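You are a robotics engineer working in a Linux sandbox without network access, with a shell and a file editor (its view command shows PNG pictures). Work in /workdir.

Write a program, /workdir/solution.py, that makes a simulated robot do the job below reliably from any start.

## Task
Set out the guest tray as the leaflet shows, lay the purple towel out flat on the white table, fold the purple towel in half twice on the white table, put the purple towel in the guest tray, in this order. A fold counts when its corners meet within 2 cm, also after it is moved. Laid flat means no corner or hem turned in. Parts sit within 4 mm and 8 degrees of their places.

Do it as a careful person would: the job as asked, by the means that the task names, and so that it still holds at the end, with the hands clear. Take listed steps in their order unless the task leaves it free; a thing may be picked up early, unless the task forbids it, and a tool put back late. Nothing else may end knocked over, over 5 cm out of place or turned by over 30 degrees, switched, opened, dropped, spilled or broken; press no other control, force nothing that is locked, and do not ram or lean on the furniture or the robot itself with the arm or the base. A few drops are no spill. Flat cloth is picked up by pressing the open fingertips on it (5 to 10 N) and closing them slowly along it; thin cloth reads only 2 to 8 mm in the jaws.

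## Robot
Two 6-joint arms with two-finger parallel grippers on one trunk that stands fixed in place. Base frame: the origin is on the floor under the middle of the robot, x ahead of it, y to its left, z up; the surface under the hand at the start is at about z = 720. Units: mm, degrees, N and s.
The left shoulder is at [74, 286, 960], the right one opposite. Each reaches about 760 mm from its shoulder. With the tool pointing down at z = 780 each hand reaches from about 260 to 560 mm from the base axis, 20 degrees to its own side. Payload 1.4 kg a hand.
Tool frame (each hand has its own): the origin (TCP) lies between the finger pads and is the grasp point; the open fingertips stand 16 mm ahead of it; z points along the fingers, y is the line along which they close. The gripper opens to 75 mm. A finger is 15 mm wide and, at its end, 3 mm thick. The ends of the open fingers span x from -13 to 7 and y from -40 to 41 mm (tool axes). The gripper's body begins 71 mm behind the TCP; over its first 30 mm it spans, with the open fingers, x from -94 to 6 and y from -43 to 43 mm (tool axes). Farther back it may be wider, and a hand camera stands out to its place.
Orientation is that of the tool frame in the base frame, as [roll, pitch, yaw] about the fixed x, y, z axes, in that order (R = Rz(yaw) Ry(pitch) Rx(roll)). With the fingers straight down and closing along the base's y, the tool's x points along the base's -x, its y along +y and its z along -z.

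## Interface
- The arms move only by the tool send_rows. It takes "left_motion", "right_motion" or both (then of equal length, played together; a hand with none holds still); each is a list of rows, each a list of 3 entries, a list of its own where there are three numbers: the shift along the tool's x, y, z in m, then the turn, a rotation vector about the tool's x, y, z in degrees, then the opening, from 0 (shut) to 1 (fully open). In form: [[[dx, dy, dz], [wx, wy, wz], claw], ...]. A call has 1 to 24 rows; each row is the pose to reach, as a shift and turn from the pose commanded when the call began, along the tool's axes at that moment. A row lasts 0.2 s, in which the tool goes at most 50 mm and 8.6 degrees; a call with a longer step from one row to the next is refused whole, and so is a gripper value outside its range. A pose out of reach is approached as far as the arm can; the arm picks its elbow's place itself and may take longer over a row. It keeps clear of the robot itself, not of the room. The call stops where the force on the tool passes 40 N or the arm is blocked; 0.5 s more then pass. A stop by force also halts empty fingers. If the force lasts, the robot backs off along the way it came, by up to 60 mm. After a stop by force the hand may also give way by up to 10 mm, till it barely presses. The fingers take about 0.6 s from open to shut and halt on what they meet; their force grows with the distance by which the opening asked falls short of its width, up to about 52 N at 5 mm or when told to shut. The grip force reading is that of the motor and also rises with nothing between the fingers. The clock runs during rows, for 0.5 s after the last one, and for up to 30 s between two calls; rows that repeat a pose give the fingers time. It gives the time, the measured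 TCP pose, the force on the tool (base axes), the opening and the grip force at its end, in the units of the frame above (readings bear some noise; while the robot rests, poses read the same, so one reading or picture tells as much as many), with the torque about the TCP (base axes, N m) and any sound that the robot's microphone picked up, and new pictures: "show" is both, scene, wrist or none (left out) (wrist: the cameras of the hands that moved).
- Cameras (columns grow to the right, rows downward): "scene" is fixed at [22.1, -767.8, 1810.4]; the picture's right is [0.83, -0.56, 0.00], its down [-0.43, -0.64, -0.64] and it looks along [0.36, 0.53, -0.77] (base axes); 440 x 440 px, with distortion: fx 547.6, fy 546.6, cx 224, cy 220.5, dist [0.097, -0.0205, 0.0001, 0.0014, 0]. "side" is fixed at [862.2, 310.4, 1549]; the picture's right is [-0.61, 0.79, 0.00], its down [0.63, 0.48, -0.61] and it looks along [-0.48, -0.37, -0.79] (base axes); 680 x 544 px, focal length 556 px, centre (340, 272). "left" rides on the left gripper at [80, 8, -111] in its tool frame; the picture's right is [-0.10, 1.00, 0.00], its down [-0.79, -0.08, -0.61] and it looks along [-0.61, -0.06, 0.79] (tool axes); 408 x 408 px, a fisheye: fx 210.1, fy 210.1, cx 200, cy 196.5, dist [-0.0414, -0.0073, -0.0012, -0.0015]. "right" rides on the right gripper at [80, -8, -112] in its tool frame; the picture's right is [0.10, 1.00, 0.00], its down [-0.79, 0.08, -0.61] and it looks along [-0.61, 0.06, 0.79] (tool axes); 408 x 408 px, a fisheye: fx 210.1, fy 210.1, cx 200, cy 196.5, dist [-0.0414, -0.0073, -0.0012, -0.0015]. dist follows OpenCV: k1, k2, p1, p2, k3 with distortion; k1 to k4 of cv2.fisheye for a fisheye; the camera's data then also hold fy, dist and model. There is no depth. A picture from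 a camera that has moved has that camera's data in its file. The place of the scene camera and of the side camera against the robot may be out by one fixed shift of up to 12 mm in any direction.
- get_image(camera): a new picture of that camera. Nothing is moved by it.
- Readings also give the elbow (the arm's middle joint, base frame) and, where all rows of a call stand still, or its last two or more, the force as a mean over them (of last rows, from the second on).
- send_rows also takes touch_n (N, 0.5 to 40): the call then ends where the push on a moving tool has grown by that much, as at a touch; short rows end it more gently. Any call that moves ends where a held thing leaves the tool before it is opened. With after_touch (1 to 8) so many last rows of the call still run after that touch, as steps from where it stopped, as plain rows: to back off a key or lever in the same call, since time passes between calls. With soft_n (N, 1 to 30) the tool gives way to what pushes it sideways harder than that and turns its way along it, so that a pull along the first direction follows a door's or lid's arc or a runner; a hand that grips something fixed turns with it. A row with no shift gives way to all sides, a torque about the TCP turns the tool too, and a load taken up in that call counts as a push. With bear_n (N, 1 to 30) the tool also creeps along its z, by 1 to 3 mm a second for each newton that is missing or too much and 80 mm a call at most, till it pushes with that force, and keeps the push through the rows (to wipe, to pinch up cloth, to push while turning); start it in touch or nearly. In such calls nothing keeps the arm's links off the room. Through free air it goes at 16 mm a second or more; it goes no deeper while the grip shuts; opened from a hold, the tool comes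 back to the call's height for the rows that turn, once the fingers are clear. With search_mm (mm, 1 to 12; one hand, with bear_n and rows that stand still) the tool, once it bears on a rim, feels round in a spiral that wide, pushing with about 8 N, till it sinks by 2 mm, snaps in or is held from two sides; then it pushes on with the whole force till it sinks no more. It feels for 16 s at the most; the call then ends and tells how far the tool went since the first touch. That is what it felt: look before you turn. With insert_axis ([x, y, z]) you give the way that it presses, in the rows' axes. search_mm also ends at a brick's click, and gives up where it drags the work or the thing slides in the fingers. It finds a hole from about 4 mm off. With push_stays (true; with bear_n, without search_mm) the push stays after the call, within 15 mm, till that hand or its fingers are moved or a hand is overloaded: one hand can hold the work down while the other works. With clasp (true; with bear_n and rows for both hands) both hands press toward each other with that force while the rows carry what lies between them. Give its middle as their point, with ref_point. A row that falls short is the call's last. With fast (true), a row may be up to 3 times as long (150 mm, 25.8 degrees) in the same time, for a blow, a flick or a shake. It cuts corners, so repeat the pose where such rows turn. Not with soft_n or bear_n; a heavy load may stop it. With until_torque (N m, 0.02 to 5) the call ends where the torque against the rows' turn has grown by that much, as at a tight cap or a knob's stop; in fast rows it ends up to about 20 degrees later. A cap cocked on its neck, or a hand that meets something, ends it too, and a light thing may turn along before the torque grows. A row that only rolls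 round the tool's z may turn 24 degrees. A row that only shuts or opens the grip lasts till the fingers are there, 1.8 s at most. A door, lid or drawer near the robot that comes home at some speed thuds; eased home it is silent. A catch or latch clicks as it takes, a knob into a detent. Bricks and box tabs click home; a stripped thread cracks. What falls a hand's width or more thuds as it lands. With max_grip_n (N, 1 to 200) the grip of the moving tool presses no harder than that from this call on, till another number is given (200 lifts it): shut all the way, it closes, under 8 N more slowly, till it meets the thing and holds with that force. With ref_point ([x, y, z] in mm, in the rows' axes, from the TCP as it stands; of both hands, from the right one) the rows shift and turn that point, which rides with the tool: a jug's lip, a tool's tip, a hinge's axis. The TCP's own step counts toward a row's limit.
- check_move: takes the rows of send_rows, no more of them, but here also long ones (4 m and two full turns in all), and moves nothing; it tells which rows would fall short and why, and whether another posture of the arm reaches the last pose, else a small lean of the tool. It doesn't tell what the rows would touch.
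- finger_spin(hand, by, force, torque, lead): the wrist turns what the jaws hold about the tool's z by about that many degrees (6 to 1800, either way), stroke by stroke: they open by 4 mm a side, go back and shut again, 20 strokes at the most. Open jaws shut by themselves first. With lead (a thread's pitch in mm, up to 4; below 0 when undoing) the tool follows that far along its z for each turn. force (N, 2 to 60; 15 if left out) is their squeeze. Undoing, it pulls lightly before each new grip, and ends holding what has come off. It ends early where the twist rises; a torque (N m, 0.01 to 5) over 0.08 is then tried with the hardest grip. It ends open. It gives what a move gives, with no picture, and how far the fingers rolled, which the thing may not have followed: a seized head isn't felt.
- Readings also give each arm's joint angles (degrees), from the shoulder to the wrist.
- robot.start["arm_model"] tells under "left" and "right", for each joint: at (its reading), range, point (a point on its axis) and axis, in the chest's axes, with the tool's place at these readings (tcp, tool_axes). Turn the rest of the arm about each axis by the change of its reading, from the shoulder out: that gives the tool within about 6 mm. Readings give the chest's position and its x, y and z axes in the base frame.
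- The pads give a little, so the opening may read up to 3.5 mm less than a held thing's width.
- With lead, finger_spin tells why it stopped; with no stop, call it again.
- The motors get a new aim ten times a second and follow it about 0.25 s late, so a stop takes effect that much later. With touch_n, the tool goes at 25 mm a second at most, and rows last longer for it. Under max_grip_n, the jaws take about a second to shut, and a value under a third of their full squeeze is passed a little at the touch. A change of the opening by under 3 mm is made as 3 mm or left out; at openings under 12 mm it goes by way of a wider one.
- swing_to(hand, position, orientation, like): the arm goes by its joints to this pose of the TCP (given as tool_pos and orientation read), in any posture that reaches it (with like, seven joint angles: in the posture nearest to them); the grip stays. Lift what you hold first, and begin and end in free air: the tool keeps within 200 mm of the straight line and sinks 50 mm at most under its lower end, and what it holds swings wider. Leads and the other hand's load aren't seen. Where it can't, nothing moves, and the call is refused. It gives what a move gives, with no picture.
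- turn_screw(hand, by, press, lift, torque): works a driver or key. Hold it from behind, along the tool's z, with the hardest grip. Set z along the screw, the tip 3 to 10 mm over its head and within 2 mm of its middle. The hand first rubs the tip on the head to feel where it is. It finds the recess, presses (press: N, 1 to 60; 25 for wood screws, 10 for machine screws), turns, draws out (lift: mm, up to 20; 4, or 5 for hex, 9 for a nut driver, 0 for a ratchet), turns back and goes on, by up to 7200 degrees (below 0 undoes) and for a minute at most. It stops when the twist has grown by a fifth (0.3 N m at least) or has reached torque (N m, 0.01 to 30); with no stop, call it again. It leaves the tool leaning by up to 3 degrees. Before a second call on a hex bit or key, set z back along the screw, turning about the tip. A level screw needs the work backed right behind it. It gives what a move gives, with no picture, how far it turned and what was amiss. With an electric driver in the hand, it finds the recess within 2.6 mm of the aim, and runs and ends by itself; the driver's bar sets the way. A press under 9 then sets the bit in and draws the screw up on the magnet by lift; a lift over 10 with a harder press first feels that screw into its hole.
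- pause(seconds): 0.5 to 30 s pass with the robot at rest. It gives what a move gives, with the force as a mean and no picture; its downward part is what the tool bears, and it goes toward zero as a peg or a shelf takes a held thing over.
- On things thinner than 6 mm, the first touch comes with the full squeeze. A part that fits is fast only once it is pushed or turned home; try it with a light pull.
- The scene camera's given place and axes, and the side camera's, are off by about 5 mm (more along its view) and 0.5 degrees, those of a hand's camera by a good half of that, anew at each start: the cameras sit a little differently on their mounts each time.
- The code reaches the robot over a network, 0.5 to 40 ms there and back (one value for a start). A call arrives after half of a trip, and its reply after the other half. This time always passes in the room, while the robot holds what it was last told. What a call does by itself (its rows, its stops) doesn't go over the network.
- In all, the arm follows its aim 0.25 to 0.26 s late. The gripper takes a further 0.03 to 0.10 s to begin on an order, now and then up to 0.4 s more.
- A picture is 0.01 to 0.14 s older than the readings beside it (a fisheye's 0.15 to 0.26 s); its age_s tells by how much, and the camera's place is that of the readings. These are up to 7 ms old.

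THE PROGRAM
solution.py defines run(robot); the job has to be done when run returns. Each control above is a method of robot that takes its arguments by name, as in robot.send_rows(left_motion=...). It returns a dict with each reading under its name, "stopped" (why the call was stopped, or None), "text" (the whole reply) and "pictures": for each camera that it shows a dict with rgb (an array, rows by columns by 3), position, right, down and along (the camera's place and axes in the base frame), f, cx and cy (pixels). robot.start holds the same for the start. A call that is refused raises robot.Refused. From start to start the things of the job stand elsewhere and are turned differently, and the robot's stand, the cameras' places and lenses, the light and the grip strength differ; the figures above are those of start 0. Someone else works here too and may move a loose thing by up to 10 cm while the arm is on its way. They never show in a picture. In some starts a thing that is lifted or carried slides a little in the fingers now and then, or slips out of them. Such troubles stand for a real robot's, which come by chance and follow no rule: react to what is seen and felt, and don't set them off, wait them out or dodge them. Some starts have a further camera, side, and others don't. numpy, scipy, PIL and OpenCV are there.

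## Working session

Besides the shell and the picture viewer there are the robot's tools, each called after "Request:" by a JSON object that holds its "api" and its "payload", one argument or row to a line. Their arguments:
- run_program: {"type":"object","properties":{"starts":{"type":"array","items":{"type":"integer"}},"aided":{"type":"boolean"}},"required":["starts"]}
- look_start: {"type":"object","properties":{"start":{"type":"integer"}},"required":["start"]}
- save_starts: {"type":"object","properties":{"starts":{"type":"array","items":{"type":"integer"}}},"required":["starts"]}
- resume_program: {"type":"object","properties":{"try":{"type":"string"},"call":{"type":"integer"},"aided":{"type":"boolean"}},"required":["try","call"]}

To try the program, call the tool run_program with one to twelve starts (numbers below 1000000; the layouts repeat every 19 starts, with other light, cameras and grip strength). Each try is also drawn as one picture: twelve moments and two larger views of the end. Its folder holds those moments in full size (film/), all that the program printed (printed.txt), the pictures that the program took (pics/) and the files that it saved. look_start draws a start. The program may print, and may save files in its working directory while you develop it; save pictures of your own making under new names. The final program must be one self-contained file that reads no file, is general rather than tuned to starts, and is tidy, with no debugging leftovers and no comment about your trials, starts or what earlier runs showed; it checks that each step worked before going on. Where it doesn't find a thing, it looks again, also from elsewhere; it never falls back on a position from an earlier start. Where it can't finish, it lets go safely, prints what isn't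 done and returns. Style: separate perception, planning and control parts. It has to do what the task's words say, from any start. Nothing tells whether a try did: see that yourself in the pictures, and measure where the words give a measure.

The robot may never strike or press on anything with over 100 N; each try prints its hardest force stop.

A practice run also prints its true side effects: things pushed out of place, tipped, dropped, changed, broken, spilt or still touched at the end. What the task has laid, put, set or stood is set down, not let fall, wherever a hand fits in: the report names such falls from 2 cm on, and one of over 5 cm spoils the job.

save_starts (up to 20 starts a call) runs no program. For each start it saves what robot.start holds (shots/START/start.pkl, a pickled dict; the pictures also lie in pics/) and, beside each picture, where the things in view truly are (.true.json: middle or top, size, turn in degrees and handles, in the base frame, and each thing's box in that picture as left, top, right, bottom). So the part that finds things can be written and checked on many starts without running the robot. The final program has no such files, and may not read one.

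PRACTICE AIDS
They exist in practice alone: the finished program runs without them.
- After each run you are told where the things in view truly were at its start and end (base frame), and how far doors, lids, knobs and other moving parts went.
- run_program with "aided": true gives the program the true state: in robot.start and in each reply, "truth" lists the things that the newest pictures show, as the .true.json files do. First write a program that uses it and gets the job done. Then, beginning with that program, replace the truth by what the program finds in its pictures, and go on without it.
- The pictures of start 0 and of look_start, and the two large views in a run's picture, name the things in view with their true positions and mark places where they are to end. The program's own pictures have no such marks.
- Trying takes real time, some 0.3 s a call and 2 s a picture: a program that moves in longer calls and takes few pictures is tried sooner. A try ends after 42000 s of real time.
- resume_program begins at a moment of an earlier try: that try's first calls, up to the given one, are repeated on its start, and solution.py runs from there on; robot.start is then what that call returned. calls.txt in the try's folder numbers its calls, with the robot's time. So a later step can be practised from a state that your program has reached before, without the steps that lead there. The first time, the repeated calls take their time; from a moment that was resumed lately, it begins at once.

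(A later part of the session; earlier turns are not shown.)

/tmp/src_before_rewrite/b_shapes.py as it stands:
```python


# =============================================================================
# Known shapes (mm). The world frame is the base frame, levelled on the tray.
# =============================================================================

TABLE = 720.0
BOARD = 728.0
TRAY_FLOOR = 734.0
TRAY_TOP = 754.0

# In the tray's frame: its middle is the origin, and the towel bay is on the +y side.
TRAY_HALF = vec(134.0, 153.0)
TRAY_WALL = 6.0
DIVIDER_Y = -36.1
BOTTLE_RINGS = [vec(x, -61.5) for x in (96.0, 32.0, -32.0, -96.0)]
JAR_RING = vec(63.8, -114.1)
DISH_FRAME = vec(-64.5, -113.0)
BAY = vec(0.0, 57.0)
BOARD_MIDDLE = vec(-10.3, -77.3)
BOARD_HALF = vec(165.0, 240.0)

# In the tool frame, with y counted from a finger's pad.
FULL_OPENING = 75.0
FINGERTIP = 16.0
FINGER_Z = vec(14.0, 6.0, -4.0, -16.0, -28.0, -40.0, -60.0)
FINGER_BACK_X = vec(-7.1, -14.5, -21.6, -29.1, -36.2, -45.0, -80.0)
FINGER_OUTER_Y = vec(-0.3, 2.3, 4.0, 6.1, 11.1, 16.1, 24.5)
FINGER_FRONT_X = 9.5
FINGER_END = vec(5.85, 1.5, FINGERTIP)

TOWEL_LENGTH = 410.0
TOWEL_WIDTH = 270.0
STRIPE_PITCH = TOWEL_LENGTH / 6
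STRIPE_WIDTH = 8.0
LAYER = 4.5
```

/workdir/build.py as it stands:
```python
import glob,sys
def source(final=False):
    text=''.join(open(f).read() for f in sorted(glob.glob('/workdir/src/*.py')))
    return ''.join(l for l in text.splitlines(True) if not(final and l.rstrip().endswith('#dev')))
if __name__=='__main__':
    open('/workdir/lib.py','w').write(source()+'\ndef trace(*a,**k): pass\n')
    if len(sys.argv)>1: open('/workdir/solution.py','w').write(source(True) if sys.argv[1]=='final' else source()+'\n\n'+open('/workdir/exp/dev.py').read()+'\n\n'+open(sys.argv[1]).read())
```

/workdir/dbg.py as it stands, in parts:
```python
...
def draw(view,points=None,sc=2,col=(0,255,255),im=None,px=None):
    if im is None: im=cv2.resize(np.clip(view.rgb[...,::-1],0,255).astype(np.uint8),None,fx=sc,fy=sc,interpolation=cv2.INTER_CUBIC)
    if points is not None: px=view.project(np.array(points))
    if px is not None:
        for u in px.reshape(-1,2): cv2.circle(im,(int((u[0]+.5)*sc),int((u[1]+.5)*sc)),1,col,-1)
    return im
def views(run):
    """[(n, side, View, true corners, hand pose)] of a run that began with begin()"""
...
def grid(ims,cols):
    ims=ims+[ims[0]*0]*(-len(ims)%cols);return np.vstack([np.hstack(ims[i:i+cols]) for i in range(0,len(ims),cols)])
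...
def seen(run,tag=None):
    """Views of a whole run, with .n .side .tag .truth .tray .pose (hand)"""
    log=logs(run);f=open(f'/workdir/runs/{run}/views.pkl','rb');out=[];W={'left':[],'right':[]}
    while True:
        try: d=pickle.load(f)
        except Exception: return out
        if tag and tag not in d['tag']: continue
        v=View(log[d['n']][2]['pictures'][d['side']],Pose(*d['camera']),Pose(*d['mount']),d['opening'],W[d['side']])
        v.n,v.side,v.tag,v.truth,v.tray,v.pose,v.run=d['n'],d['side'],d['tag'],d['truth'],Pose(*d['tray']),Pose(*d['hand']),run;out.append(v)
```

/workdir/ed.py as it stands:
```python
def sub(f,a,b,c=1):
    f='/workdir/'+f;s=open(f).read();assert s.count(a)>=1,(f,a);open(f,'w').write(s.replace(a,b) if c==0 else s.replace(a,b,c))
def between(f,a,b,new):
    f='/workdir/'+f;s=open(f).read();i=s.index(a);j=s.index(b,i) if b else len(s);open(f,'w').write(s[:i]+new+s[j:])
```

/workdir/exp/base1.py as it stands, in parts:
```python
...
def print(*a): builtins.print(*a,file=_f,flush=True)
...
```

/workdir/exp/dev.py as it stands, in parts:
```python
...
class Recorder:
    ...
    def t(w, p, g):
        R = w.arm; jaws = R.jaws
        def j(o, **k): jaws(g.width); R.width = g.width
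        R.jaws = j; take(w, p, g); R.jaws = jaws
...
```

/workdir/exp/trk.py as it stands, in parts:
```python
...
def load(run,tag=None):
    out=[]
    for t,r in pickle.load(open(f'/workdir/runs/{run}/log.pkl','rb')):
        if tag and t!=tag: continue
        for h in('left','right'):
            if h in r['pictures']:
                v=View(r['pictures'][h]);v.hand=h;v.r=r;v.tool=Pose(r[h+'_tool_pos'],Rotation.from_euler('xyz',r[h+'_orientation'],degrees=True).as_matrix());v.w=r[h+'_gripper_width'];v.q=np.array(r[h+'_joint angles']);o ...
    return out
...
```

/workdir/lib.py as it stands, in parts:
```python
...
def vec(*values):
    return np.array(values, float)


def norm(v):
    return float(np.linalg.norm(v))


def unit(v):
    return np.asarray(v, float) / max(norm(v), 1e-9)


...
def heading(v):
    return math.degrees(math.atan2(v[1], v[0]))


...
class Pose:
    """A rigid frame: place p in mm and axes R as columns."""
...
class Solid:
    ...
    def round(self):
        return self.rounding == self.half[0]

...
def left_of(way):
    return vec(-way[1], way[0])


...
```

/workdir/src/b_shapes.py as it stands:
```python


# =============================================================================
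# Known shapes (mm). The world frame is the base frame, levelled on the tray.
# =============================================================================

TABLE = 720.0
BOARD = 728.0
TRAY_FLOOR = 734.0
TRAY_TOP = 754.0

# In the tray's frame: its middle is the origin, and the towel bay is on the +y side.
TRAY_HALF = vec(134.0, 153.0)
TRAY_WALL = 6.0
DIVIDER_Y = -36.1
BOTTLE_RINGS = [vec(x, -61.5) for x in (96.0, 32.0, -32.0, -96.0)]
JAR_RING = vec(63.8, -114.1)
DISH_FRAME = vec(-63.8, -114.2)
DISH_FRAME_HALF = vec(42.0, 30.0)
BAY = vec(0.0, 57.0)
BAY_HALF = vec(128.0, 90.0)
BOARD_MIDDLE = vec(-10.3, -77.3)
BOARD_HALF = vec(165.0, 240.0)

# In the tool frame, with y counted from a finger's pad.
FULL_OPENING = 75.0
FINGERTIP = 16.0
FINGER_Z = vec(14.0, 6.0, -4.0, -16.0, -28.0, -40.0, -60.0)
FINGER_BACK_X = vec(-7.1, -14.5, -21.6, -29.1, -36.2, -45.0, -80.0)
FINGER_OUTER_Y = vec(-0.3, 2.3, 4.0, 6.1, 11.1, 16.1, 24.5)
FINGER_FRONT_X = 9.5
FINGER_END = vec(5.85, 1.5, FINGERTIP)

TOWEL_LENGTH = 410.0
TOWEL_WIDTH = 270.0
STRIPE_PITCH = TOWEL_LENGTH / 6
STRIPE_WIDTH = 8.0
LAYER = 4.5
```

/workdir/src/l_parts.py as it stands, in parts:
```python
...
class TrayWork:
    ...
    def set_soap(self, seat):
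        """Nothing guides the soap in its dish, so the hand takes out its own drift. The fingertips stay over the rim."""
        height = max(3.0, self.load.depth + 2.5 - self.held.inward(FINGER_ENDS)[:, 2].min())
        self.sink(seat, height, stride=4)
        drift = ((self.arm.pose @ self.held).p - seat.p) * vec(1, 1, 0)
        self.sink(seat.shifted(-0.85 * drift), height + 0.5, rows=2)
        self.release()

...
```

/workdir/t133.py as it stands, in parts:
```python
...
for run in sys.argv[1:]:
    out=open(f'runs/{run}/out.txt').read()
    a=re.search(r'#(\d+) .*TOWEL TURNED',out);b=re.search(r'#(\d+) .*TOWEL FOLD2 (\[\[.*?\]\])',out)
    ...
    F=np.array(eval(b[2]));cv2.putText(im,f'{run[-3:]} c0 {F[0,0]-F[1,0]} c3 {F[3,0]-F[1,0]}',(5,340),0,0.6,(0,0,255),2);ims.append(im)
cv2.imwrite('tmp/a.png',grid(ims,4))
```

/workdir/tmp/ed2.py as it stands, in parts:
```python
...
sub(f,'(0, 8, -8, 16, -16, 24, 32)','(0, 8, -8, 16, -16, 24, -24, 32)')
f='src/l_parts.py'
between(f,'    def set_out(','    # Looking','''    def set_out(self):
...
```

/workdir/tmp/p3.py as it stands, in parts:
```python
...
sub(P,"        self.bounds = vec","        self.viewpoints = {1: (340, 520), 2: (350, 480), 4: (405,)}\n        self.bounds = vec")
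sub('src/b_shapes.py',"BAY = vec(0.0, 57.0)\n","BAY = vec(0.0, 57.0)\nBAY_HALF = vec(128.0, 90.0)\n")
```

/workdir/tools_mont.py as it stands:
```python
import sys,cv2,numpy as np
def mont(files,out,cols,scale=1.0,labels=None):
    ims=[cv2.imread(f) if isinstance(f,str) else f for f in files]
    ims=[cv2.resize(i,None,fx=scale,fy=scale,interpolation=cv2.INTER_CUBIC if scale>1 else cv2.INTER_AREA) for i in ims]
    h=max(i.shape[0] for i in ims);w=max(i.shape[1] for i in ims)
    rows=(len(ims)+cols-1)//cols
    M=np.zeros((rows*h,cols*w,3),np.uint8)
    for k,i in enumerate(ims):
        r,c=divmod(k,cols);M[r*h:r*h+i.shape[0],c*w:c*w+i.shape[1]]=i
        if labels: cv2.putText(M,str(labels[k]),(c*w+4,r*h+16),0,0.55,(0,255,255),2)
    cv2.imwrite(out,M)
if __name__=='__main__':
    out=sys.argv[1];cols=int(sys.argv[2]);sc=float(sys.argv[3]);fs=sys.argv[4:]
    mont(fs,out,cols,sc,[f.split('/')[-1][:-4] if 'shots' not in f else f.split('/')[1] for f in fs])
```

```bash
cd /workdir && python - <<'E'
from ed import *
sub('src/b_shapes.py','FINGER_END = vec(5.85, 1.5, FINGERTIP)\n','FINGER_END = vec(5.85, 1.5, FINGERTIP)\nTIP_EDGE = np.array([(-13.0, 0.0, FINGERTIP), (7.0, 0.0, FINGERTIP)])\n')
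sub('src/l_parts.py','FINGER_ENDS','TIP_EDGE')
E
python build.py exp/whole.py; cat t127.py; python t127.py 051 052 | cut -c1-200
```

```text
from dbg import *
import sys,re,glob
R=[];names='y cerr cerr0 gerr gerr1 ptip w yb dz ltip hov hovz lerr lgerr lres side'.split()
V=lambda l:[np.array(eval(x),float) for x in re.findall(r'(?<![\[,])\[-?\d+,-?\d+(?:,-?\d+)?\]',l.split('TRUE')[0])]
T=lambda l:np.array(eval(l.split('TRUE')[1].split()[0]),float)
for run0 in sys.argv[1:]:
  for d in sorted(glob.glob(f'runs/{run0}_start*')):
    run=d[5:];out=open(f'{d}/out.txt').read()
    a=re.search(r'#(\d+) .*TOWEL FLAT',out);b=re.search(r'#(\d+) .*TOWEL FOLD1 (\[\[.*?\]\])',out)
    if not b: continue
    F=np.array(eval(b[2]),float);S=out[a.start():b.start()].split('\n')
    P=[l for l in S if ' pinched ' in l]
    if len(P)>1: continue
    drift={'046':9,'047':16,'049':18,'050':18}.get(run0,19.5);left=unit((F[1]-F[0])[:2]);bb=(F[3]-F[0])[:2]@left
    Cn=[l for l in S if ' corner ' in l];G=[l for l in S if ' goal ' in l]
    C=T(Cn[-2]);l0=unit((C[2]-C[3])[:2]);est=V(Cn[-2])[-1];est0=V(Cn[-4])[-1];lest=V(Cn[-1])[-1]
    tip=V(P[0])[0];lt=V(P[0])[2];w=float(re.findall(r'\] (\S+) \|',P[0])[0]);H=T(G[-1]);g=V(G[-2])[-1];lg=V(G[-1])[-1];g1=V(G[0])[-1]
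    dz=float(re.search(r'touch right (\S+)',out[a.start():])[1])-723
    row=[bb-drift,(est-C[3,:2])@l0,(est0-C[3,:2])@l0,(g-H[0,:2])@left,(g1-H[0,:2])@left,(tip[:2]-est)@l0-30,w,H[0,1],dz,(lest-lt[:2])@l0-20,(H[3]-H[0])[:2]@left-drift,H[3,2],(lest-C[2,:2])@l0,(lg-H[1,:2])@left,(F[2]-F[1])[:2]@left,heading(l0)-90];R.append(row)
    print(run[:3],run[-3:],' '.join(f'{n} {v:3.0f}' for n,v in zip(names[:11],row)))
R=np.array(R);print(dict(zip(names,np.corrcoef(R.T)[0].round(2).tolist())));print(R.mean(0),R.std(0))
for cols in ('cerr','cerr gerr','cerr gerr ptip','cerr gerr ptip w','cerr0 gerr','hov','hov w','hov hovz','ptip','ptip w','ptip w yb','ptip w yb hov','ptip w yb ltip side','ptip w yb dz','cerr gerr ptip w yb dz'):
    X=np.c_[np.ones(len(R)),R[:,[names.index(c) for c in cols.split()]]];c=np.linalg.lstsq(X,R[:,0],rcond=None)[0];print(cols,c.round(2).tolist(),(R[:,0]-X@c).std().round(1))
051 190 y -10 cerr   9 cerr0   6 gerr   0 gerr1   2 ptip  -0 w   8 yb 113 dz   6 ltip   0 hov  -2
051 191 y   0 cerr   4 cerr0   4 gerr  -2 gerr1   3 ptip  -4 w   4 yb 108 dz   2 ltip   3 hov   8
051 192 y -10 cerr   5 cerr0   3 gerr  -3 gerr1   2 ptip   0 w   4 yb  45 dz   4 ltip  -0 hov   3
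051 193 y  -4 cerr   6 cerr0   5 gerr   0 gerr1   3 ptip  -2 w   8 yb -32 dz   4 ltip  -0 hov  -0
051 194 y  -6 cerr   8 cerr0   8 gerr   0 gerr1   4 ptip  -2 w   8 yb  48 dz   6 ltip   1 hov   0
051 195 y   1 cerr   4 cerr0   2 gerr  -0 gerr1   3 ptip   2 w   4 yb  17 dz   2 ltip   1 hov   5
051 197 y  -7 cerr   3 cerr0   4 gerr  -5 gerr1   2 ptip  -2 w   4 yb 160 dz   2 ltip   1 hov   4
051 199 y -10 cerr   4 cerr0   3 gerr  -2 gerr1  -1 ptip   1 w   8 yb 171 dz   3 ltip  -1 hov   5
051 200 y   1 cerr   5 cerr0   6 gerr  -1 gerr1   2 ptip  -2 w   4 yb  21 dz   3 ltip  -1 hov   8
051 205 y  -3 cerr   6 cerr0   7 gerr  -0 gerr1   3 ptip  -2 w   8 yb  19 dz   5 ltip  -1 hov   6
051 206 y  -5 cerr   5 cerr0   7 gerr  -4 gerr1   2 ptip  -1 w   4 yb 155 dz   4 ltip   3 hov  11
051 208 y  -8 cerr   4 cerr0   7 gerr  -3 gerr1   1 ptip  -1 w   5 yb 160 dz   4 ltip   2 hov   5
052 210 y -10 cerr   3 cerr0   3 gerr  -5 gerr1   1 ptip  -2 w   4 yb 104 dz   2 ltip   1 hov   3
052 211 y   0 cerr   4 cerr0   5 gerr  -2 gerr1   2 ptip  -1 w   5 yb  53 dz   5 ltip   1 hov   6
052 212 y  -6 cerr   7 cerr0   4 gerr   0 gerr1   3 ptip   3 w   4 yb -40 dz   4 ltip  -0 hov   4
052 214 y   0 cerr   3 cerr0   2 gerr  -1 gerr1   3 ptip  -1 w   4 yb  25 dz   1 ltip   1 hov  -1
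052 215 y  -7 cerr   7 cerr0   5 gerr  -1 gerr1   2 ptip  -1 w   4 yb  49 dz   4 ltip   2 hov  -6
052 217 y  -2 cerr   5 cerr0   4 gerr  -1 gerr1   2 ptip  -2 w   7 yb  49 dz   3 ltip   0 hov  -1
052 218 y  -6 cerr   4 cerr0   3 gerr  -3 gerr1   1 ptip   1 w   7 yb 178 dz   3 ltip   0 hov  14
052 220 y   4 cerr   3 cerr0   3 gerr  -0 gerr1   1 ptip  -1 w   7 yb  66 dz   4 ltip   0 hov  13
052 221 y  -6 cerr   4 cerr0   4 gerr  -3 gerr1   2 ptip  -3 w   7 yb  50 dz   3 ltip   2 hov   2
052 222 y  -2 cerr   5 cerr0   3 gerr  -2 gerr1   1 ptip  -3 w   8 yb  34 dz   2 ltip  -0 hov  -1
052 223 y  -1 cerr   4 cerr0   2 gerr  -3 gerr1  -0 ptip  -2 w   8 yb  37 dz   2 ltip   1 hov  -1
052 226 y  -0 cerr   2 cerr0   2 gerr  -2 gerr1   3 ptip  -3 w   6 yb   2 dz   1 ltip  -0 hov   7
{'y': 1.0, 'cerr': -0.36, 'cerr0': -0.25, 'gerr': 0.33, 'gerr1': 0.21, 'ptip': -0.28, 'w': -0.05, 'yb': -0.41, 'dz': -0.31, 'ltip': 0.11, 'hov': 0.29, 'hovz': 0.06, 'lerr': 0.31, 'lgerr': 0.17, 'lres'
[ -4.1   4.6   4.1  -1.9   1.9  -1.1   5.8  66.3   3.4   0.6   3.7 776.1   2.2  -0.7  -4.6   1.6] [ 4.1  1.7  1.8  1.7  1.1  1.6  1.7 61.7  1.4  1.   4.7  4.4  2.2  2.6  3.7  2.5]
cerr [-0.16, -0.85] 3.8
cerr gerr [9.08, -2.02, 2.03] 2.7
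cerr gerr ptip [7.98, -1.93, 2.11, -0.74] 2.4
cerr gerr ptip w [9.65, -1.86, 2.19, -0.81, -0.33] 2.4
cerr0 gerr [0.98, -0.79, 0.98] 3.6
hov [-5.02, 0.25] 3.9
hov w [-4.9, 0.25, -0.02] 3.9
hov hovz [-73.7, 0.26, 0.09] 3.9
ptip [-4.88, -0.74] 3.9
ptip w [-3.74, -0.76, -0.2] 3.9
ptip w yb [-1.74, -0.69, -0.23, -0.03] 3.6
ptip w yb hov [-3.78, -0.83, -0.06, -0.04, 0.47] 2.9
ptip w yb ltip side [-3.21, -0.61, -0.0, -0.03, 0.76, -0.12] 3.5
ptip w yb dz [-0.2, -0.48, -0.0, -0.03, -0.78] 3.4
cerr gerr ptip w yb dz [9.74, -1.88, 2.24, -0.83, -0.34, 0.0, 0.01] 2.4
```

```bash
cd /workdir && cat src/f_towel.py; awk '/TOWEL FLAT/{p=1} p{print} /TOWEL FOLD1/{exit}' runs/052_start220/out.txt | cut -c1-210
```

```text
# =============================================================================
# Perception: the towel
# =============================================================================

CLOTH_RIM = 2.5
HEM_BAND = 7.5


def left_of(way):
    return vec(-way[1], way[0])


class Line:
    """A line on the table through `point`; `normal` points off the cloth."""

    def __init__(self, point, normal):
        self.point, self.normal = np.array(point[:2], float), unit(normal)

    def beyond(self, point):
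        return float((point[:2] - self.point) @ self.normal)

    def moved(self, distance):
        return Line(self.point + self.normal * distance, self.normal)

    def foot(self, point):
        return point[:2] - self.normal * self.beyond(point)

    def meet(self, other):
        return np.linalg.solve([self.normal, other.normal], [self.normal @ self.point, other.normal @ other.point])


def line_through(found, middle, normal, length):
    """The line through most of these (place along, offset from) a line by `middle`; None if too few agree."""
    if len(found) < 5:
        return None
    places, shifts = np.array(found).T
    weights = (np.abs(shifts - np.median(shifts)) < 4 + 0.1 * length) * 1.0
    design = np.c_[np.ones(len(places)), places]
    for scale in (6.0, 3.0, 2.0, 2.0):
        shift, slope = np.linalg.solve(design.T @ (design * weights[:, None]) + np.diag([1e-6, 150.0]), design.T @ (weights * shifts))
        weights = 1 / (1 + ((shifts - shift - slope * places) / scale) ** 2) ** 2
    if weights.sum() < 3.5:
        return None
    return Line(middle + normal * (shift + 0.25), normal - slope * left_of(normal))


class ClothSight:
    """What a few pictures show of the purple cloth, asked for by places in the world."""

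    def __init__(self, *views):
        self.views = views
        self.layers = []
        for view in views:
            purple = np.clip(view.saturation / 0.3 - 0.5, 0, 1) * view.coloured(268, 27, 0.0, 25)
            self.layers.append(np.dstack([purple, view.unknown()]).astype(np.float32))

    def purple(self, places, z):
        """From 0 to 1 at each place, as the nearest camera that sees it has it; nan where none does."""
        points = np.concatenate([places, np.full(places.shape[:-1] + (1,), z)], axis=-1)
        result, nearest = np.full(places.shape[:-1], np.nan), np.full(places.shape[:-1], np.inf)
        for view, layers in zip(self.views, self.layers):
            values = sample(layers, view.project(points))
            distance = np.linalg.norm(points - view.camera.p, axis=-1)
            better = (values[..., 1] < 0.1) & (distance < nearest)
            result[better], nearest[better] = values[..., 0][better], distance[better]
        return result

    def _across(self, middle, normal, length, z, offsets):
        """Pairs of a place along the line through `middle` and the purple at these offsets from it."""
        along = np.arange(-length / 2, length / 2 + 1, 3.0)
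        return zip(along, self.purple(middle + along[:, None, None] * left_of(normal) + offsets[None, :, None] * normal, z))

    def border(self, middle, normal, length, z, reach=20.0, outermost=False):
        """The line near `middle` where the purple ends toward `normal`; None if it isn't seen."""
        offsets, found = np.arange(-reach - 10, reach + 4, 0.5), []
        for place, profile in self._across(middle, normal, length, z, offsets):
            ends = [k for k in np.flatnonzero((profile[:-1] > 0.5) & (profile[1:] <= 0.5))
                    if 20 <= k < len(offsets) - 6 and (profile[k - 20:k] > 0.5).all() and (profile[k + 1:k + 6] <= 0.5).all()]
            if ends:
                found.append((place, offsets[ends].max() if outermost else min(offsets[ends], key=abs)))
        return line_through(found, middle, normal, length)

    def base(self, middle, normal, length, reach):
        """Where the cloth meets the table, seen from beyond that edge: its cut side is purple even at a hem."""
        offsets, found = np.arange(-reach, reach + 4, 0.5), []
        for place, profile in self._across(middle, normal, length, TABLE + 1, offsets):
            last = np.flatnonzero(profile > 0.15).max(initial=-1)
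            if 0 <= last < len(offsets) - 5 and not np.isnan(profile[last:last + 5]).any():
                found.append((place, offsets[last]))
        return line_through(found, middle, normal, length)

    def edge(self, middle, normal, length, z, reach=20.0, hem=False):
        """An outer edge of the cloth. At a hem a white band lies beyond the purple."""
        if hem and all(Line(middle, normal).beyond(view.camera.p) > 50 for view in self.views):
            return self.base(middle, normal, length, max(reach, 20.0))
        line = self.border(middle, normal, length, z, reach, outermost=not hem)
        return line and line.moved(HEM_BAND if hem else -CLOTH_RIM)

    def hems_beyond(self, middle, normal, z):
        """How far the outermost of several hems lies beyond `middle`, seen from over them; None if none is seen."""
        top, lower = self.border(middle, normal, 45.0, z, 35.0), self.base(middle, normal, 45.0, 36.0)
        return top and max(HEM_BAND - top.beyond(middle), -lower.beyond(middle) - CLOTH_RIM if lower else -np.inf)

    def stripe(self, middle, normal, length, z, reach=28.0):
        near = self.border(middle - normal * STRIPE_WIDTH / 2, normal, length, z, reach)
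        far = near and self.border(near.point + near.normal * STRIPE_WIDTH, -near.normal, length, z, 7.0)
        return far and Line((near.point + far.point) / 2, near.normal - far.normal)

    def corner(self, guess, way, side, z, reach, hems):
        """Where the edges that face `way` and `side` meet near the guess; None unless both are seen."""
        lines = [Line(guess, way), Line(guess, side)]
        for search in (reach, 8.0):
            for k in (1, 0):
                own, other = lines[k], lines[1 - k]
                middle = own.foot(own.meet(other) - other.normal * 45)
                lines[k] = self.edge(middle, own.normal, 66.0, z, search, hems[k])
                if lines[k] is None:
                    return None
        return lines[0].meet(lines[1])


class Outline:
    """The towel as it lies: its corners far right, far left, near left and near right, and the area it covers.

    `hems` tells whether the stripes run along its far edge, and whether along its right one.
    """

    def __init__(self, corners, area, hems):
        self.corners, self.area, self.hems = np.array(corners), area, hems
        self.far_right, self.far_left, self.near_left, self.near_right = self.corners
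        self.middle = self.corners.mean(axis=0)
        self.ahead = unit(self.far_right + self.far_left - self.near_left - self.near_right)
        self.left = left_of(self.ahead)
        self.half = vec(self.ahead @ (self.far_right + self.far_left - 2 * self.middle),
                        self.left @ (self.far_left + self.near_left - 2 * self.middle)) / 2
        self.lengths = vec(norm(self.far_right - self.near_right), norm(self.far_left - self.near_left))
        self.widths = vec(norm(self.near_left - self.near_right), norm(self.far_left - self.far_right))


def find_towel(sight, z, near_corner, far_corner):
    """The outline of the largest piece of purple cloth between these bounds; None unless it is seen well."""
    cell = 2.0
    places = np.stack(np.meshgrid(*[np.arange(low, high, cell) for low, high in zip(near_corner, far_corner)],
                                  indexing="ij"), axis=-1)
    purple = sight.purple(places, z)
    cloth = cv2.morphologyEx((purple > 0.5).astype(np.uint8), cv2.MORPH_OPEN, np.ones((3, 3)))
    cloth = ndimage.binary_fill_holes(cv2.morphologyEx(cloth, cv2.MORPH_CLOSE, np.ones((11, 11)), borderValue=0))
    labels, count = ndimage.label(cloth)
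    if count == 0:
        return None
    cloth = labels == 1 + np.argmax(np.bincount(labels.ravel())[1:])
    around = ndimage.binary_dilation(cloth, iterations=3) & ~cloth
    if cloth.sum() * cell ** 2 < 12000 or np.isnan(purple[around]).mean() > 0.25:
        return None
    slopes = np.array(np.gradient(cv2.GaussianBlur(np.nan_to_num(purple, nan=1.0), (0, 0), 1.5)))
    across_stripes = np.sum((slopes[0] + 1j * slopes[1])[ndimage.binary_erosion(cloth, iterations=6)] ** 2)
    grain = np.angle(across_stripes, deg=True) / 2
    ahead, hems = direction(wrap(grain, 90.0)), (abs(grain) < 45, abs(grain) >= 45)
    points, corners = places[cloth], []
    for end, flank in ((1, -1), (1, 1), (-1, 1), (-1, -1)):
        way, side = ahead * end, left_of(ahead) * flank
        rough = points[np.argmax(points @ (way + side))]
        fine = sight.corner(rough, way, side, z, 14.0, hems)
        corners.append(fine if fine is not None and norm(fine - rough) < 14 else rough)
    return Outline(corners, cloth.sum() * cell ** 2, hems)
#292 t=485 w=1817 TOWEL FLAT [[642, 60, 727], [641, 326, 723], [232, 316, 725], [233, 39, 723]] sides [266 409 277 409] top 728.0 open 0.99
#296 t=493 w=1838 corner [239,41] [238,42] TRUE [[642,60,727],[641,326,723],[232,316,725],[233,39,723]] 0.99
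#297 t=493 w=1839 corner [237,319] [230,318] TRUE [[642,60,727],[641,326,723],[232,316,725],[233,39,723]] 0.99
#299 t=496 w=1853 touched [242,72,727] [0,-2,6] | [236,296,726] [-3,2,19] |
#300 t=496 w=1862 pressed [243,72,727] [-1,0,6] | [236,297,726] [-2,1,11] |
#300 t=496 w=1862 touch right 727.4 [-1,0,6]
#300 t=496 w=1862 touch left 725.7 [-2,1,11]
#303 t=499 w=1877 corner [238,42] [239,42] TRUE [[642,60,727],[641,326,723],[232,316,725],[233,39,723]] 0.99
#304 t=499 w=1878 corner [230,318] [233,317] TRUE [[642,60,727],[641,326,723],[232,316,725],[233,39,723]] 0.99
#307 t=502 w=1895 touched [243,70,727] [-1,-2,7] | [237,297,724] [0,0,8] |
#308 t=503 w=1904 pressed [243,69,726] [-1,-2,10] | [237,297,723] [1,0,7] |
#309 t=505 w=1922 pinched [255,71,726] [-1,-2,12] 7.2 | [250,297,723] [-2,2,10] 3.0 |
#312 t=509 w=1965 goal [501,52] [512,67]
#313 t=509 w=1966 goal [493,324] [505,339] TRUE [[509,66,727],[501,335,723],[246,302,969],[245,57,937]] 0.67
#315 t=513 w=2005 goal [512,67] [512,66]
#316 t=513 w=2007 goal [505,339] [499,333] TRUE [[509,66,727],[501,335,723],[435,325,806],[420,97,779]] 0.53
#316 t=513 w=2007 short (np.float64(15.3),75) (np.float64(21.6),67)
#318 t=514 w=2022 goal [512,66] [512,66]
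#319 t=514 w=2024 goal [499,333] [499,332] TRUE [[509,66,727],[501,335,723],[456,317,805],[433,96,775]] 0.52
#319 t=514 w=2024 short (np.float64(7.3),62) (np.float64(5.2),46)
#321 t=517 w=2050 low [1,-1,-1] [1,1,0]
#328 t=530 w=2109 survey [[509,64],[486,333],[287,345],[298,61]] [211,199] [284,270] TRUE [[509,64,726],[501,335,723],[503,330,729],[507,87,739]] 0.51
#328 t=530 w=2109 TOWEL FOLD1 [[509, 64, 726], [501, 335, 723], [503, 330, 729], [507, 87, 739]] sides [271   8 243  26] top 758.0 open 0.51
```

```bash
cd /workdir && cat > t135.py <<'E'
from dbg import *
import sys,re,glob
ims=[]
for run in sys.argv[1:]:
    out=open(f'runs/{run}/out.txt').read()
    b=re.search(r'#(\d+) .*TOWEL FOLD1 (\[\[.*?\]\])',out);F=np.array(eval(b[2]))
    V=[v for v in seen(run) if v.n<=int(b[1]) and v.side=='left'];v=V[-1]
    im=draw(v,F,sc=1.5)[60:460,60:560].copy()
    cv2.putText(im,f'{run[-3:]} a {F[1,1]-F[2,1]} b {F[3,1]-F[0,1]}',(5,20),0,0.6,(0,0,255),2);ims.append(im)
cv2.imwrite('tmp/a.png',grid(ims,3))
E
sed -i 's/im=draw(v,F,sc=1.5)/im=draw(v,F,sc=1.5)/' t135.py; python t135.py 052_start210 052_start215 052_start221 052_start214 052_start222 052_start226
```

```text
(no output)
```

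View /workdir/tmp/a.png

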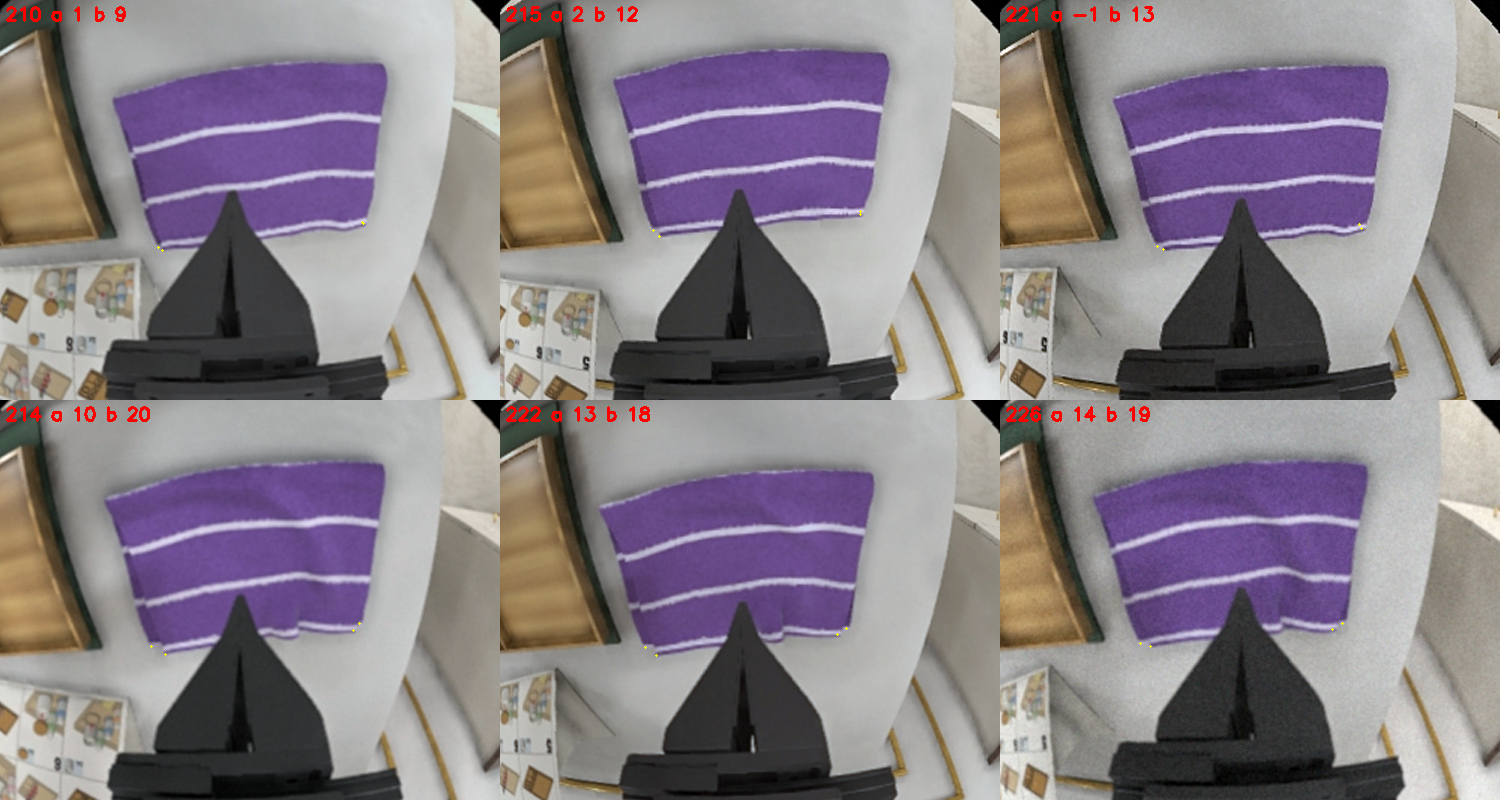

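```bash
cd /workdir && cat > t136.py <<'E'
from dbg import *
import sys,re,glob
V=lambda l:[np.array(eval(x),float) for x in re.findall(r'(?<![\[,])\[-?\d+,-?\d+(?:,-?\d+)?\]',l.split('TRUE')[0])]
T=lambda l:np.array(eval(l.split('TRUE')[1].split()[0]),float)
R=[];names='sum a b W0 span wR wL hovspan u2 u3 y len sk zL zR'.split()
for run0 in sys.argv[1:]:
  row0=[]
  for d in sorted(glob.glob(f'runs/{run0}_start*')):
    out=open(f'{d}/out.txt').read()
    a=re.search(r'#(\d+) .*TOWEL FLAT (\[\[.*?\]\])',out);b=re.search(r'#(\d+) .*TOWEL FOLD1 (\[\[.*?\]\])',out)
    if not b: continue
    F=np.array(eval(b[2]),float);C=np.array(eval(a[2]),float);S=out[a.start():b.start()].split('\n')
    left=unit((F[1]-F[0])[:2]);way=-left_of(left);bb=(F[3]-F[0])[:2]@left;aa=(F[1]-F[2])[:2]@left
    P=[l for l in S if ' pinched ' in l];G=[l for l in S if ' goal ' in l and 'TRUE' in l];H=T(G[-1])
    if len(P)>1: continue
    w=[float(x) for x in re.findall(r'\] (\S+) \|',P[0])];t=V(P[0])
    R.append([aa+bb,aa,bb,norm(C[2]-C[3]),norm(t[0]-t[2]),w[0],w[1],norm((H[2]-H[3])[:2]),(F[2]-F[1])[:2]@way,(F[3]-F[0])[:2]@way,F[0,1],norm(C[0]-C[3]),heading(left)-90,H[2,2],H[3,2]]);row0.append(f'{d[-3:]}:{aa:.0f}+{bb:.0f}')
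  print(run0,*row0)
R=np.array(R);print(dict(zip(names,np.corrcoef(R.T)[0].round(2).tolist())));print(R.mean(0),R.std(0))
E
python t136.py 045 046 047; python t136.py 048 049 050; python t136.py 051 052
```

```text
045 171:9+34 172:0+27 173:12+29 174:8+34 175:11+31 176:13+29 177:8+38 178:5+25 179:10+32 180:6+40 182:9+31
046 171:12+5 172:-0+7 173:6+12 174:4+11 175:1+8 176:5+6 177:-0+6 178:2+5 179:3+5 180:2+3 181:2+6 182:4+9
047 171:12+6 172:3+12 173:6+19 174:2+11 175:2+14 176:3+8 177:6+12 178:6+16 179:5+16 180:6+9 181:3+10 182:4+16
{'sum': 1.0, 'a': 0.7, 'b': 0.97, 'W0': -0.13, 'span': 0.11, 'wR': 0.29, 'wL': 0.09, 'hovspan': -0.87, 'u2': -0.1, 'u3': 0.49, 'y': 0.0, 'len': 0.03, 'sk': 0.12, 'zL': -0.05, 'zR': -0.29}
[ 22.1   5.4  16.6 274.7 222.5   5.6   4.7 235.   -0.5   0.   71.7 409.2   1.5 800.5 776.9] [13.4  3.7 11.1  1.2  3.8  1.7  1.9  9.   6.2  4.6 57.5  2.9  2.5  4.7  5.2]
048 171:13+6 172:4+13 173:6+16 174:1+12 175:1+14 176:3+18 177:5+16 178:2+8 179:5+17 180:5+14 181:1+13 182:3+14
049 171:2+14 172:4+14 173:7+16 174:1+15 175:6+13 176:6+18 177:3+13 178:3+15 179:2+16 180:4+9 181:5+11 182:5+16
050 171:2+17 172:2+16 173:4+12 174:15+11 175:1+15 176:6+14 177:3+12 178:5+14 179:4+15 180:5+13 181:9+11 182:2+18
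{'sum': 1.0, 'a': 0.62, 'b': 0.5, 'W0': 0.18, 'span': 0.17, 'wR': 0.01, 'wL': -0.01, 'hovspan': -0.01, 'u2': 0.22, 'u3': 0.12, 'y': -0.23, 'len': -0.13, 'sk': -0.02, 'zL': 0.08, 'zR': 0.03}
[ 18.2   4.4  13.8 274.8 221.7   5.6   4.2 235.9   1.5   0.1  68.4 409.5   1.5 800.2 775.1] [ 3.2  3.   2.7  1.3  3.7  1.9  1.8  4.6  2.5  3.2 59.1  2.9  2.7  4.   5.5]
051 190:4+10 191:8+20 192:2+9 193:6+15 194:2+13 195:6+21 197:3+13 199:3+9 200:5+20 205:6+16 206:1+15 208:1+11
052 210:1+9 211:5+20 212:1+14 214:10+20 215:2+12 217:3+17 218:4+14 220:5+23 221:-1+13 222:13+18 223:5+19 226:14+19
{'sum': 1.0, 'a': 0.88, 'b': 0.91, 'W0': 0.4, 'span': 0.51, 'wR': 0.04, 'wL': 0.03, 'hovspan': -0.28, 'u2': 0.57, 'u3': 0.39, 'y': -0.42, 'len': 0.03, 'sk': -0.14, 'zL': 0.01, 'zR': 0.07}
[ 20.    4.6  15.4 275.1 223.    5.8   4.7 234.7   1.7   0.2  65.9 409.8   1.3 799.2 776.1] [ 7.   3.7  4.1  1.3  4.3  1.7  2.   5.5  2.8  3.5 62.1  3.1  2.6  4.3  4.4]
```

```bash
cd /workdir && cat > t137.py <<'E'
import sys,re,glob,pickle,numpy as np
from lib import *
np.set_printoptions(precision=2,suppress=True,linewidth=220)
V=lambda l:[np.array(eval(x),float) for x in re.findall(r'(?<![\[,])\[-?\d+,-?\d+(?:,-?\d+)?\]',l.split('TRUE')[0])]
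def poses(d):
    f=open(d+'/views.pkl','rb');o=[]
    while True:
        try: x=pickle.load(f)
        except Exception: return o
        o.append((x['n'],x['side'],Pose(*x['hand'])))
R=[];names='res y dlean lean0 w ins run52'.split()
for run0 in sys.argv[1:]:
  for d in sorted(glob.glob(f'runs/{run0}_start*')):
    out=open(f'{d}/out.txt').read()
    a=re.search(r'#(\d+) .*TOWEL FLAT (\[\[.*?\]\])',out);b=re.search(r'#(\d+) .*TOWEL FOLD1 (\[\[.*?\]\])',out)
    if not b: continue
    F=np.array(eval(b[2]),float);S=out[a.start():b.start()].split('\n')
    left=unit((F[1]-F[0])[:2]);bb=(F[3]-F[0])[:2]@left
    P=[l for l in S if ' pinched ' in l]
    if len(P)>1: continue
    w=float(re.findall(r'\] (\S+) \|',P[0])[0]);Cn=[l for l in S if ' corner ' in l];ins=(V(P[0])[0][:2]-V(Cn[-2])[-1])@left-30
    drift={'046':9,'047':16,'048':16,'049':18,'050':18,'051':19.5,'052':18+0.6*min(w,9)+ins}[run0]
    Q=[p for n,s,p in poses(d) if s=='right' and int(a[1])<n<int(b[1])]
    l=lambda p:np.degrees(np.arcsin(p.R[1,2]))
    R.append([bb-drift,F[0,1],l(Q[-1])-l(Q[0]),l(Q[0]),w,ins,run0=='052'])
R=np.array(R,float);print(len(R),dict(zip(names,np.corrcoef(R.T)[0].round(2).tolist())));print(R.mean(0),R.std(0))
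for cols in ('y','dlean','w','ins','w ins','y w ins','dlean w ins','dlean w ins run52','y w ins run52'):
    X=np.c_[np.ones(len(R)),R[:,[names.index(c) for c in cols.split()]]];c=np.linalg.lstsq(X,R[:,0],rcond=None)[0];print(cols,c.round(3).tolist(),(R[:,0]-X@c).std().round(2))
print(R[np.argsort(R[:,1])][::6,1:4].T)
E
python t137.py 046 047 048 049 050 051 052
```

```text
84 {'res': 1.0, 'y': -0.22, 'dlean': -0.27, 'lean0': 0.03, 'w': -0.12, 'ins': -0.48, 'run52': -0.05}
[-3.61 68.4   9.65 12.37  5.59 -1.07  0.14] [ 3.42 59.29  7.04  0.45  1.78  1.45  0.35]
y [-2.726, -0.013] 3.34
dlean [-2.362, -0.13] 3.3
w [-2.317, -0.232] 3.4
ins [-4.821, -1.125] 3.01
w ins [-3.57, -0.223, -1.123] 2.98
y w ins [-2.19, -0.013, -0.302, -1.098] 2.88
dlean w ins [-1.859, -0.128, -0.301, -1.086] 2.85
dlean w ins run52 [-1.783, -0.131, -0.293, -1.086, -0.625] 2.84
y w ins run52 [-2.102, -0.014, -0.295, -1.098, -0.659] 2.87
[[-48.   -26.    19.    23.    45.    49.    53.    56.    59.    65.   104.   114.   156.   172.  ]
 [ -0.13  -0.34   3.34   5.37   5.48   9.14   6.3    7.61   7.81   7.33  13.06  15.43  18.88  23.46]
 [ 12.17  12.36  12.56  12.33  12.2   11.97  12.19  12.17  12.38  12.17  12.09  12.49  14.34  12.08]]
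```

```bash
cd /workdir && cat t132.py; python t132.py 049 050 051 052 | cut -c1-200 | tail -30; awk '/TOWEL TURNED/{p=1} p{print} /TOWEL FOLD2/{exit}' runs/052_start226/out.txt | cut -c1-210
```

```text
from dbg import *
import sys,re,glob
R=[];names='c3 c0 b cerr ptip ztip shut w gerr gerr1 low lowz yb hov3 hov0 F ins'.split()
V=lambda l:[np.array(eval(x),float) for x in re.findall(r'(?<![\[,])\[-?\d+,-?\d+(?:,-?\d+)?\]',l.split('TRUE')[0])]
T=lambda l:np.array(eval(l.split('TRUE')[1].split()[0]),float)
for run0 in sys.argv[1:]:
  for d in sorted(glob.glob(f'runs/{run0}_start*')):
    run=d[5:];out=open(f'{d}/out.txt').read();var=re.search(r'VARIANT (\w)',out);var=var and var[1]
    if (run0=='049' and var!='C') or (run0=='050' and var!='A'): continue
    a=re.search(r'#(\d+) .*TOWEL TURNED',out);b=re.search(r'#(\d+) .*TOWEL FOLD2 (\[\[.*?\]\])',out)
    if not b: continue
    F=np.array(eval(b[2]),float);S=out[a.start():b.start()].split('\n')
    P=[i for i,l in enumerate(S) if ' pinched ' in l]
    if len(P)>1: continue
    Cn=[l for l in S if ' corner ' in l];G=[l for l in S if ' goal ' in l];C=T(Cn[-1]);way=unit((C[1]-C[0])[:2]);est=V(Cn[-2])[-1]
    p0=V(S[P[0]-1]);p1=V(S[P[0]]);w=float(re.findall(r'\] (\S+) \|',S[P[0]])[0]);H=T(G[-1]);g=V(G[-2])[-1];g1=V(G[0])[-1];low=V([l for l in S if ' low ' in l][0])[0]
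    row=[(F[3]-F[1])[0],(F[0]-F[1])[0],(C[3]-C[0])[:2]@way,(est-C[0,:2])@way,(p0[0][:2]-est)@way-20,p0[0][2],(p1[0]-p0[0])[:2]@way,w,(g-H[1,:2])[0],(g1-H[1,:2])[0],low[0],low[2],H[1,1],(H[3]-H[1])[0],(H[0]-H[1])[0],p0[1][2],(p0[0][:2]-est)@left_of(way)];R.append(row)
    print(run[:3],run[-3:],' '.join(f'{n} {v:3.0f}' for n,v in zip(names,row)))
R=np.array(R)
for k in (0,1): print(dict(zip(names,np.corrcoef(R.T)[k].round(2).tolist())))
print(R.mean(0),R.std(0))
for k in (0,1):
 for cols in ('b','b cerr gerr','b ptip','b ptip shut','b ptip low','b ptip low w','b cerr gerr ptip low','b hov3','b hov0'):
    X=np.c_[np.ones(len(R)),R[:,[names.index(c) for c in cols.split()]]];c=np.linalg.lstsq(X,R[:,k],rcond=None)[0];print(names[k],cols,c.round(2).tolist(),(R[:,k]-X@c).std().round(1))
052 214 c3   0 c0   0 b  20 cerr  -0 ptip  -3 ztip 727 shut  24 w   8 gerr  -1 gerr1   3 low  -1 lowz   2 yb  31 hov3 -85 hov0 -97 F  15 ins  33
052 215 c3   9 c0  -3 b  11 cerr  -2 ptip  -2 ztip 729 shut  21 w   7 gerr   0 gerr1   9 low   3 lowz   2 yb  63 hov3 -80 hov0 -96 F  10 ins  36
052 217 c3   4 c0   3 b  15 cerr  -1 ptip  -3 ztip 727 shut  20 w   8 gerr   2 gerr1   9 low  -1 lowz  -2 yb  65 hov3 -94 hov0 -95 F  13 ins  36
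052 218 c3  -8 c0 -14 b  11 cerr   2 ptip  -4 ztip 727 shut  21 w   8 gerr   3 gerr1   7 low   1 lowz   1 yb 181 hov3 -94 hov0 -110 F  12 ins  36
052 220 c3  -8 c0 -11 b  22 cerr  -1 ptip  -2 ztip 729 shut  23 w   7 gerr   1 gerr1   4 low   1 lowz   1 yb  56 hov3 -86 hov0 -101 F  10 ins  34
052 221 c3   2 c0  -8 b  11 cerr  -2 ptip  -3 ztip 727 shut  25 w   8 gerr   5 gerr1  13 low   2 lowz   1 yb  62 hov3 -79 hov0 -97 F  14 ins  35
052 222 c3  -4 c0  -1 b  19 cerr  -0 ptip  -4 ztip 726 shut  21 w   8 gerr  -2 gerr1   7 low  -1 lowz   1 yb  59 hov3 -82 hov0 -91 F  14 ins  34
052 223 c3  -1 c0   0 b  18 cerr  -0 ptip  -5 ztip 726 shut  23 w   7 gerr   3 gerr1  10 low   2 lowz  -1 yb  55 hov3 -80 hov0 -92 F  14 ins  34
052 226 c3 -12 c0 -16 b  18 cerr  -0 ptip  -4 ztip 726 shut  26 w   7 gerr  -4 gerr1   1 low   1 lowz   1 yb  25 hov3 -95 hov0 -106 F  15 ins  32
{'c3': 1.0, 'c0': 0.43, 'b': -0.32, 'cerr': -0.12, 'ptip': 0.23, 'ztip': 0.11, 'shut': -0.29, 'w': 0.02, 'gerr': 0.51, 'gerr1': 0.53, 'low': 0.24, 'lowz': 0.25, 'yb': 0.27, 'hov3': 0.25, 'hov0': 0.32,
{'c3': 0.43, 'c0': 1.0, 'b': 0.54, 'cerr': 0.51, 'ptip': -0.04, 'ztip': -0.24, 'shut': 0.09, 'w': 0.02, 'gerr': -0.04, 'gerr1': 0.01, 'low': -0.08, 'lowz': 0.1, 'yb': -0.21, 'hov3': 0.17, 'hov0': 0.7,
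[  0.   -7.6  14.2  -1.   -2.8 728.1  22.    7.6   1.5   7.7   0.4   1.4  88.9 -86.5 -99.7  11.8  34.5] [ 5.4  7.6  4.   1.2  0.8  1.5  1.8  0.5  2.8  3.6  1.1  1.3 52.2  5.7  5.4  2.   1.3]
c3 b [6.33, -0.44] 5.1
c3 b cerr gerr [1.56, -0.21, -0.13, 0.88] 4.6
c3 b ptip [9.17, -0.4, 1.2] 5.0
c3 b ptip shut [16.39, -0.34, 0.89, -0.41] 5.0
c3 b ptip low [8.0, -0.31, 1.36, 0.83] 5.0
c3 b ptip low w [14.08, -0.35, 1.38, 0.73, -0.72] 4.9
c3 b cerr gerr ptip low [3.58, -0.11, -0.11, 0.85, 1.27, 0.64] 4.4
c3 b hov3 [30.37, -0.48, 0.27] 4.9
c3 b hov0 [79.6, -0.91, 0.67] 4.1
c0 b [-22.39, 1.04] 6.4
c0 b cerr gerr [-18.76, 0.89, 2.25, 0.41] 5.8
c0 b ptip [-21.61, 1.05, 0.33] 6.4
c0 b ptip shut [-10.51, 1.15, -0.15, -0.63] 6.4
c0 b ptip low [-22.95, 1.16, 0.51, 0.95] 6.3
c0 b ptip low w [-62.46, 1.39, 0.4, 1.61, 4.69] 6.0
c0 b cerr gerr ptip low [-18.23, 0.98, 2.23, 0.38, 0.69, 0.63] 5.8
c0 b hov3 [-8.22, 1.02, 0.16] 6.4
c0 b hov0 [67.71, 0.47, 0.82] 5.2
#326 t=534 w=2304 TOWEL TURNED [[299, 1, 726], [569, 24, 723], [555, 18, 728], [317, 5, 739]] sides [270  16 238  22] top 747.0 open 0.51
#330 t=542 w=2325 corner [298,3] [299,-1] TRUE [[299,1,726],[569,24,723],[555,18,728],[317,5,739]] 0.51
#331 t=542 w=2327 corner [293,217] [284,215] TRUE [[299,1,726],[569,24,723],[555,18,728],[317,5,739]] 0.51
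#333 t=544 w=2342 touched [312,33,727] [-1,-1,6] | [303,191,726] [-1,2,6] |
#334 t=545 w=2353 pressed [311,33,726] [-1,-3,13] | [302,192,725] [-1,5,14] |
#335 t=546 w=2364 pressed [312,32,726] [-1,-2,15] | [302,192,725] [-2,6,16] |
#336 t=550 w=2415 pinched [337,42,728] [-2,-2,12] 7.2 | [326,191,726] [-2,1,11] 8.4 |
#339 t=553 w=2458 goal [456,20] [467,27]
#340 t=553 w=2460 goal [437,228] [476,237] TRUE [[279,11,808],[477,28,723],[467,23,728],[289,20,842]] 0.38
#342 t=556 w=2495 goal [467,27] [462,23]
#343 t=556 w=2498 goal [476,237] [478,235] TRUE [[360,36,778],[466,25,723],[455,21,728],[371,43,811]] 0.29
#345 t=558 w=2534 low [1,1,1] [-1,0,0]
#350 t=569 w=2593 survey [[451,20],[485,225],[355,240],[328,33]] [124,131] [208,208] TRUE [[446,21,749],[462,22,723],[452,19,728],[450,24,736]] 0.26
#350 t=569 w=2593 TOWEL FOLD2 [[446, 21, 749], [462, 22, 723], [452, 19, 728], [450, 24, 736]] sides [30 11  9 13] top 766.0 open 0.26
```

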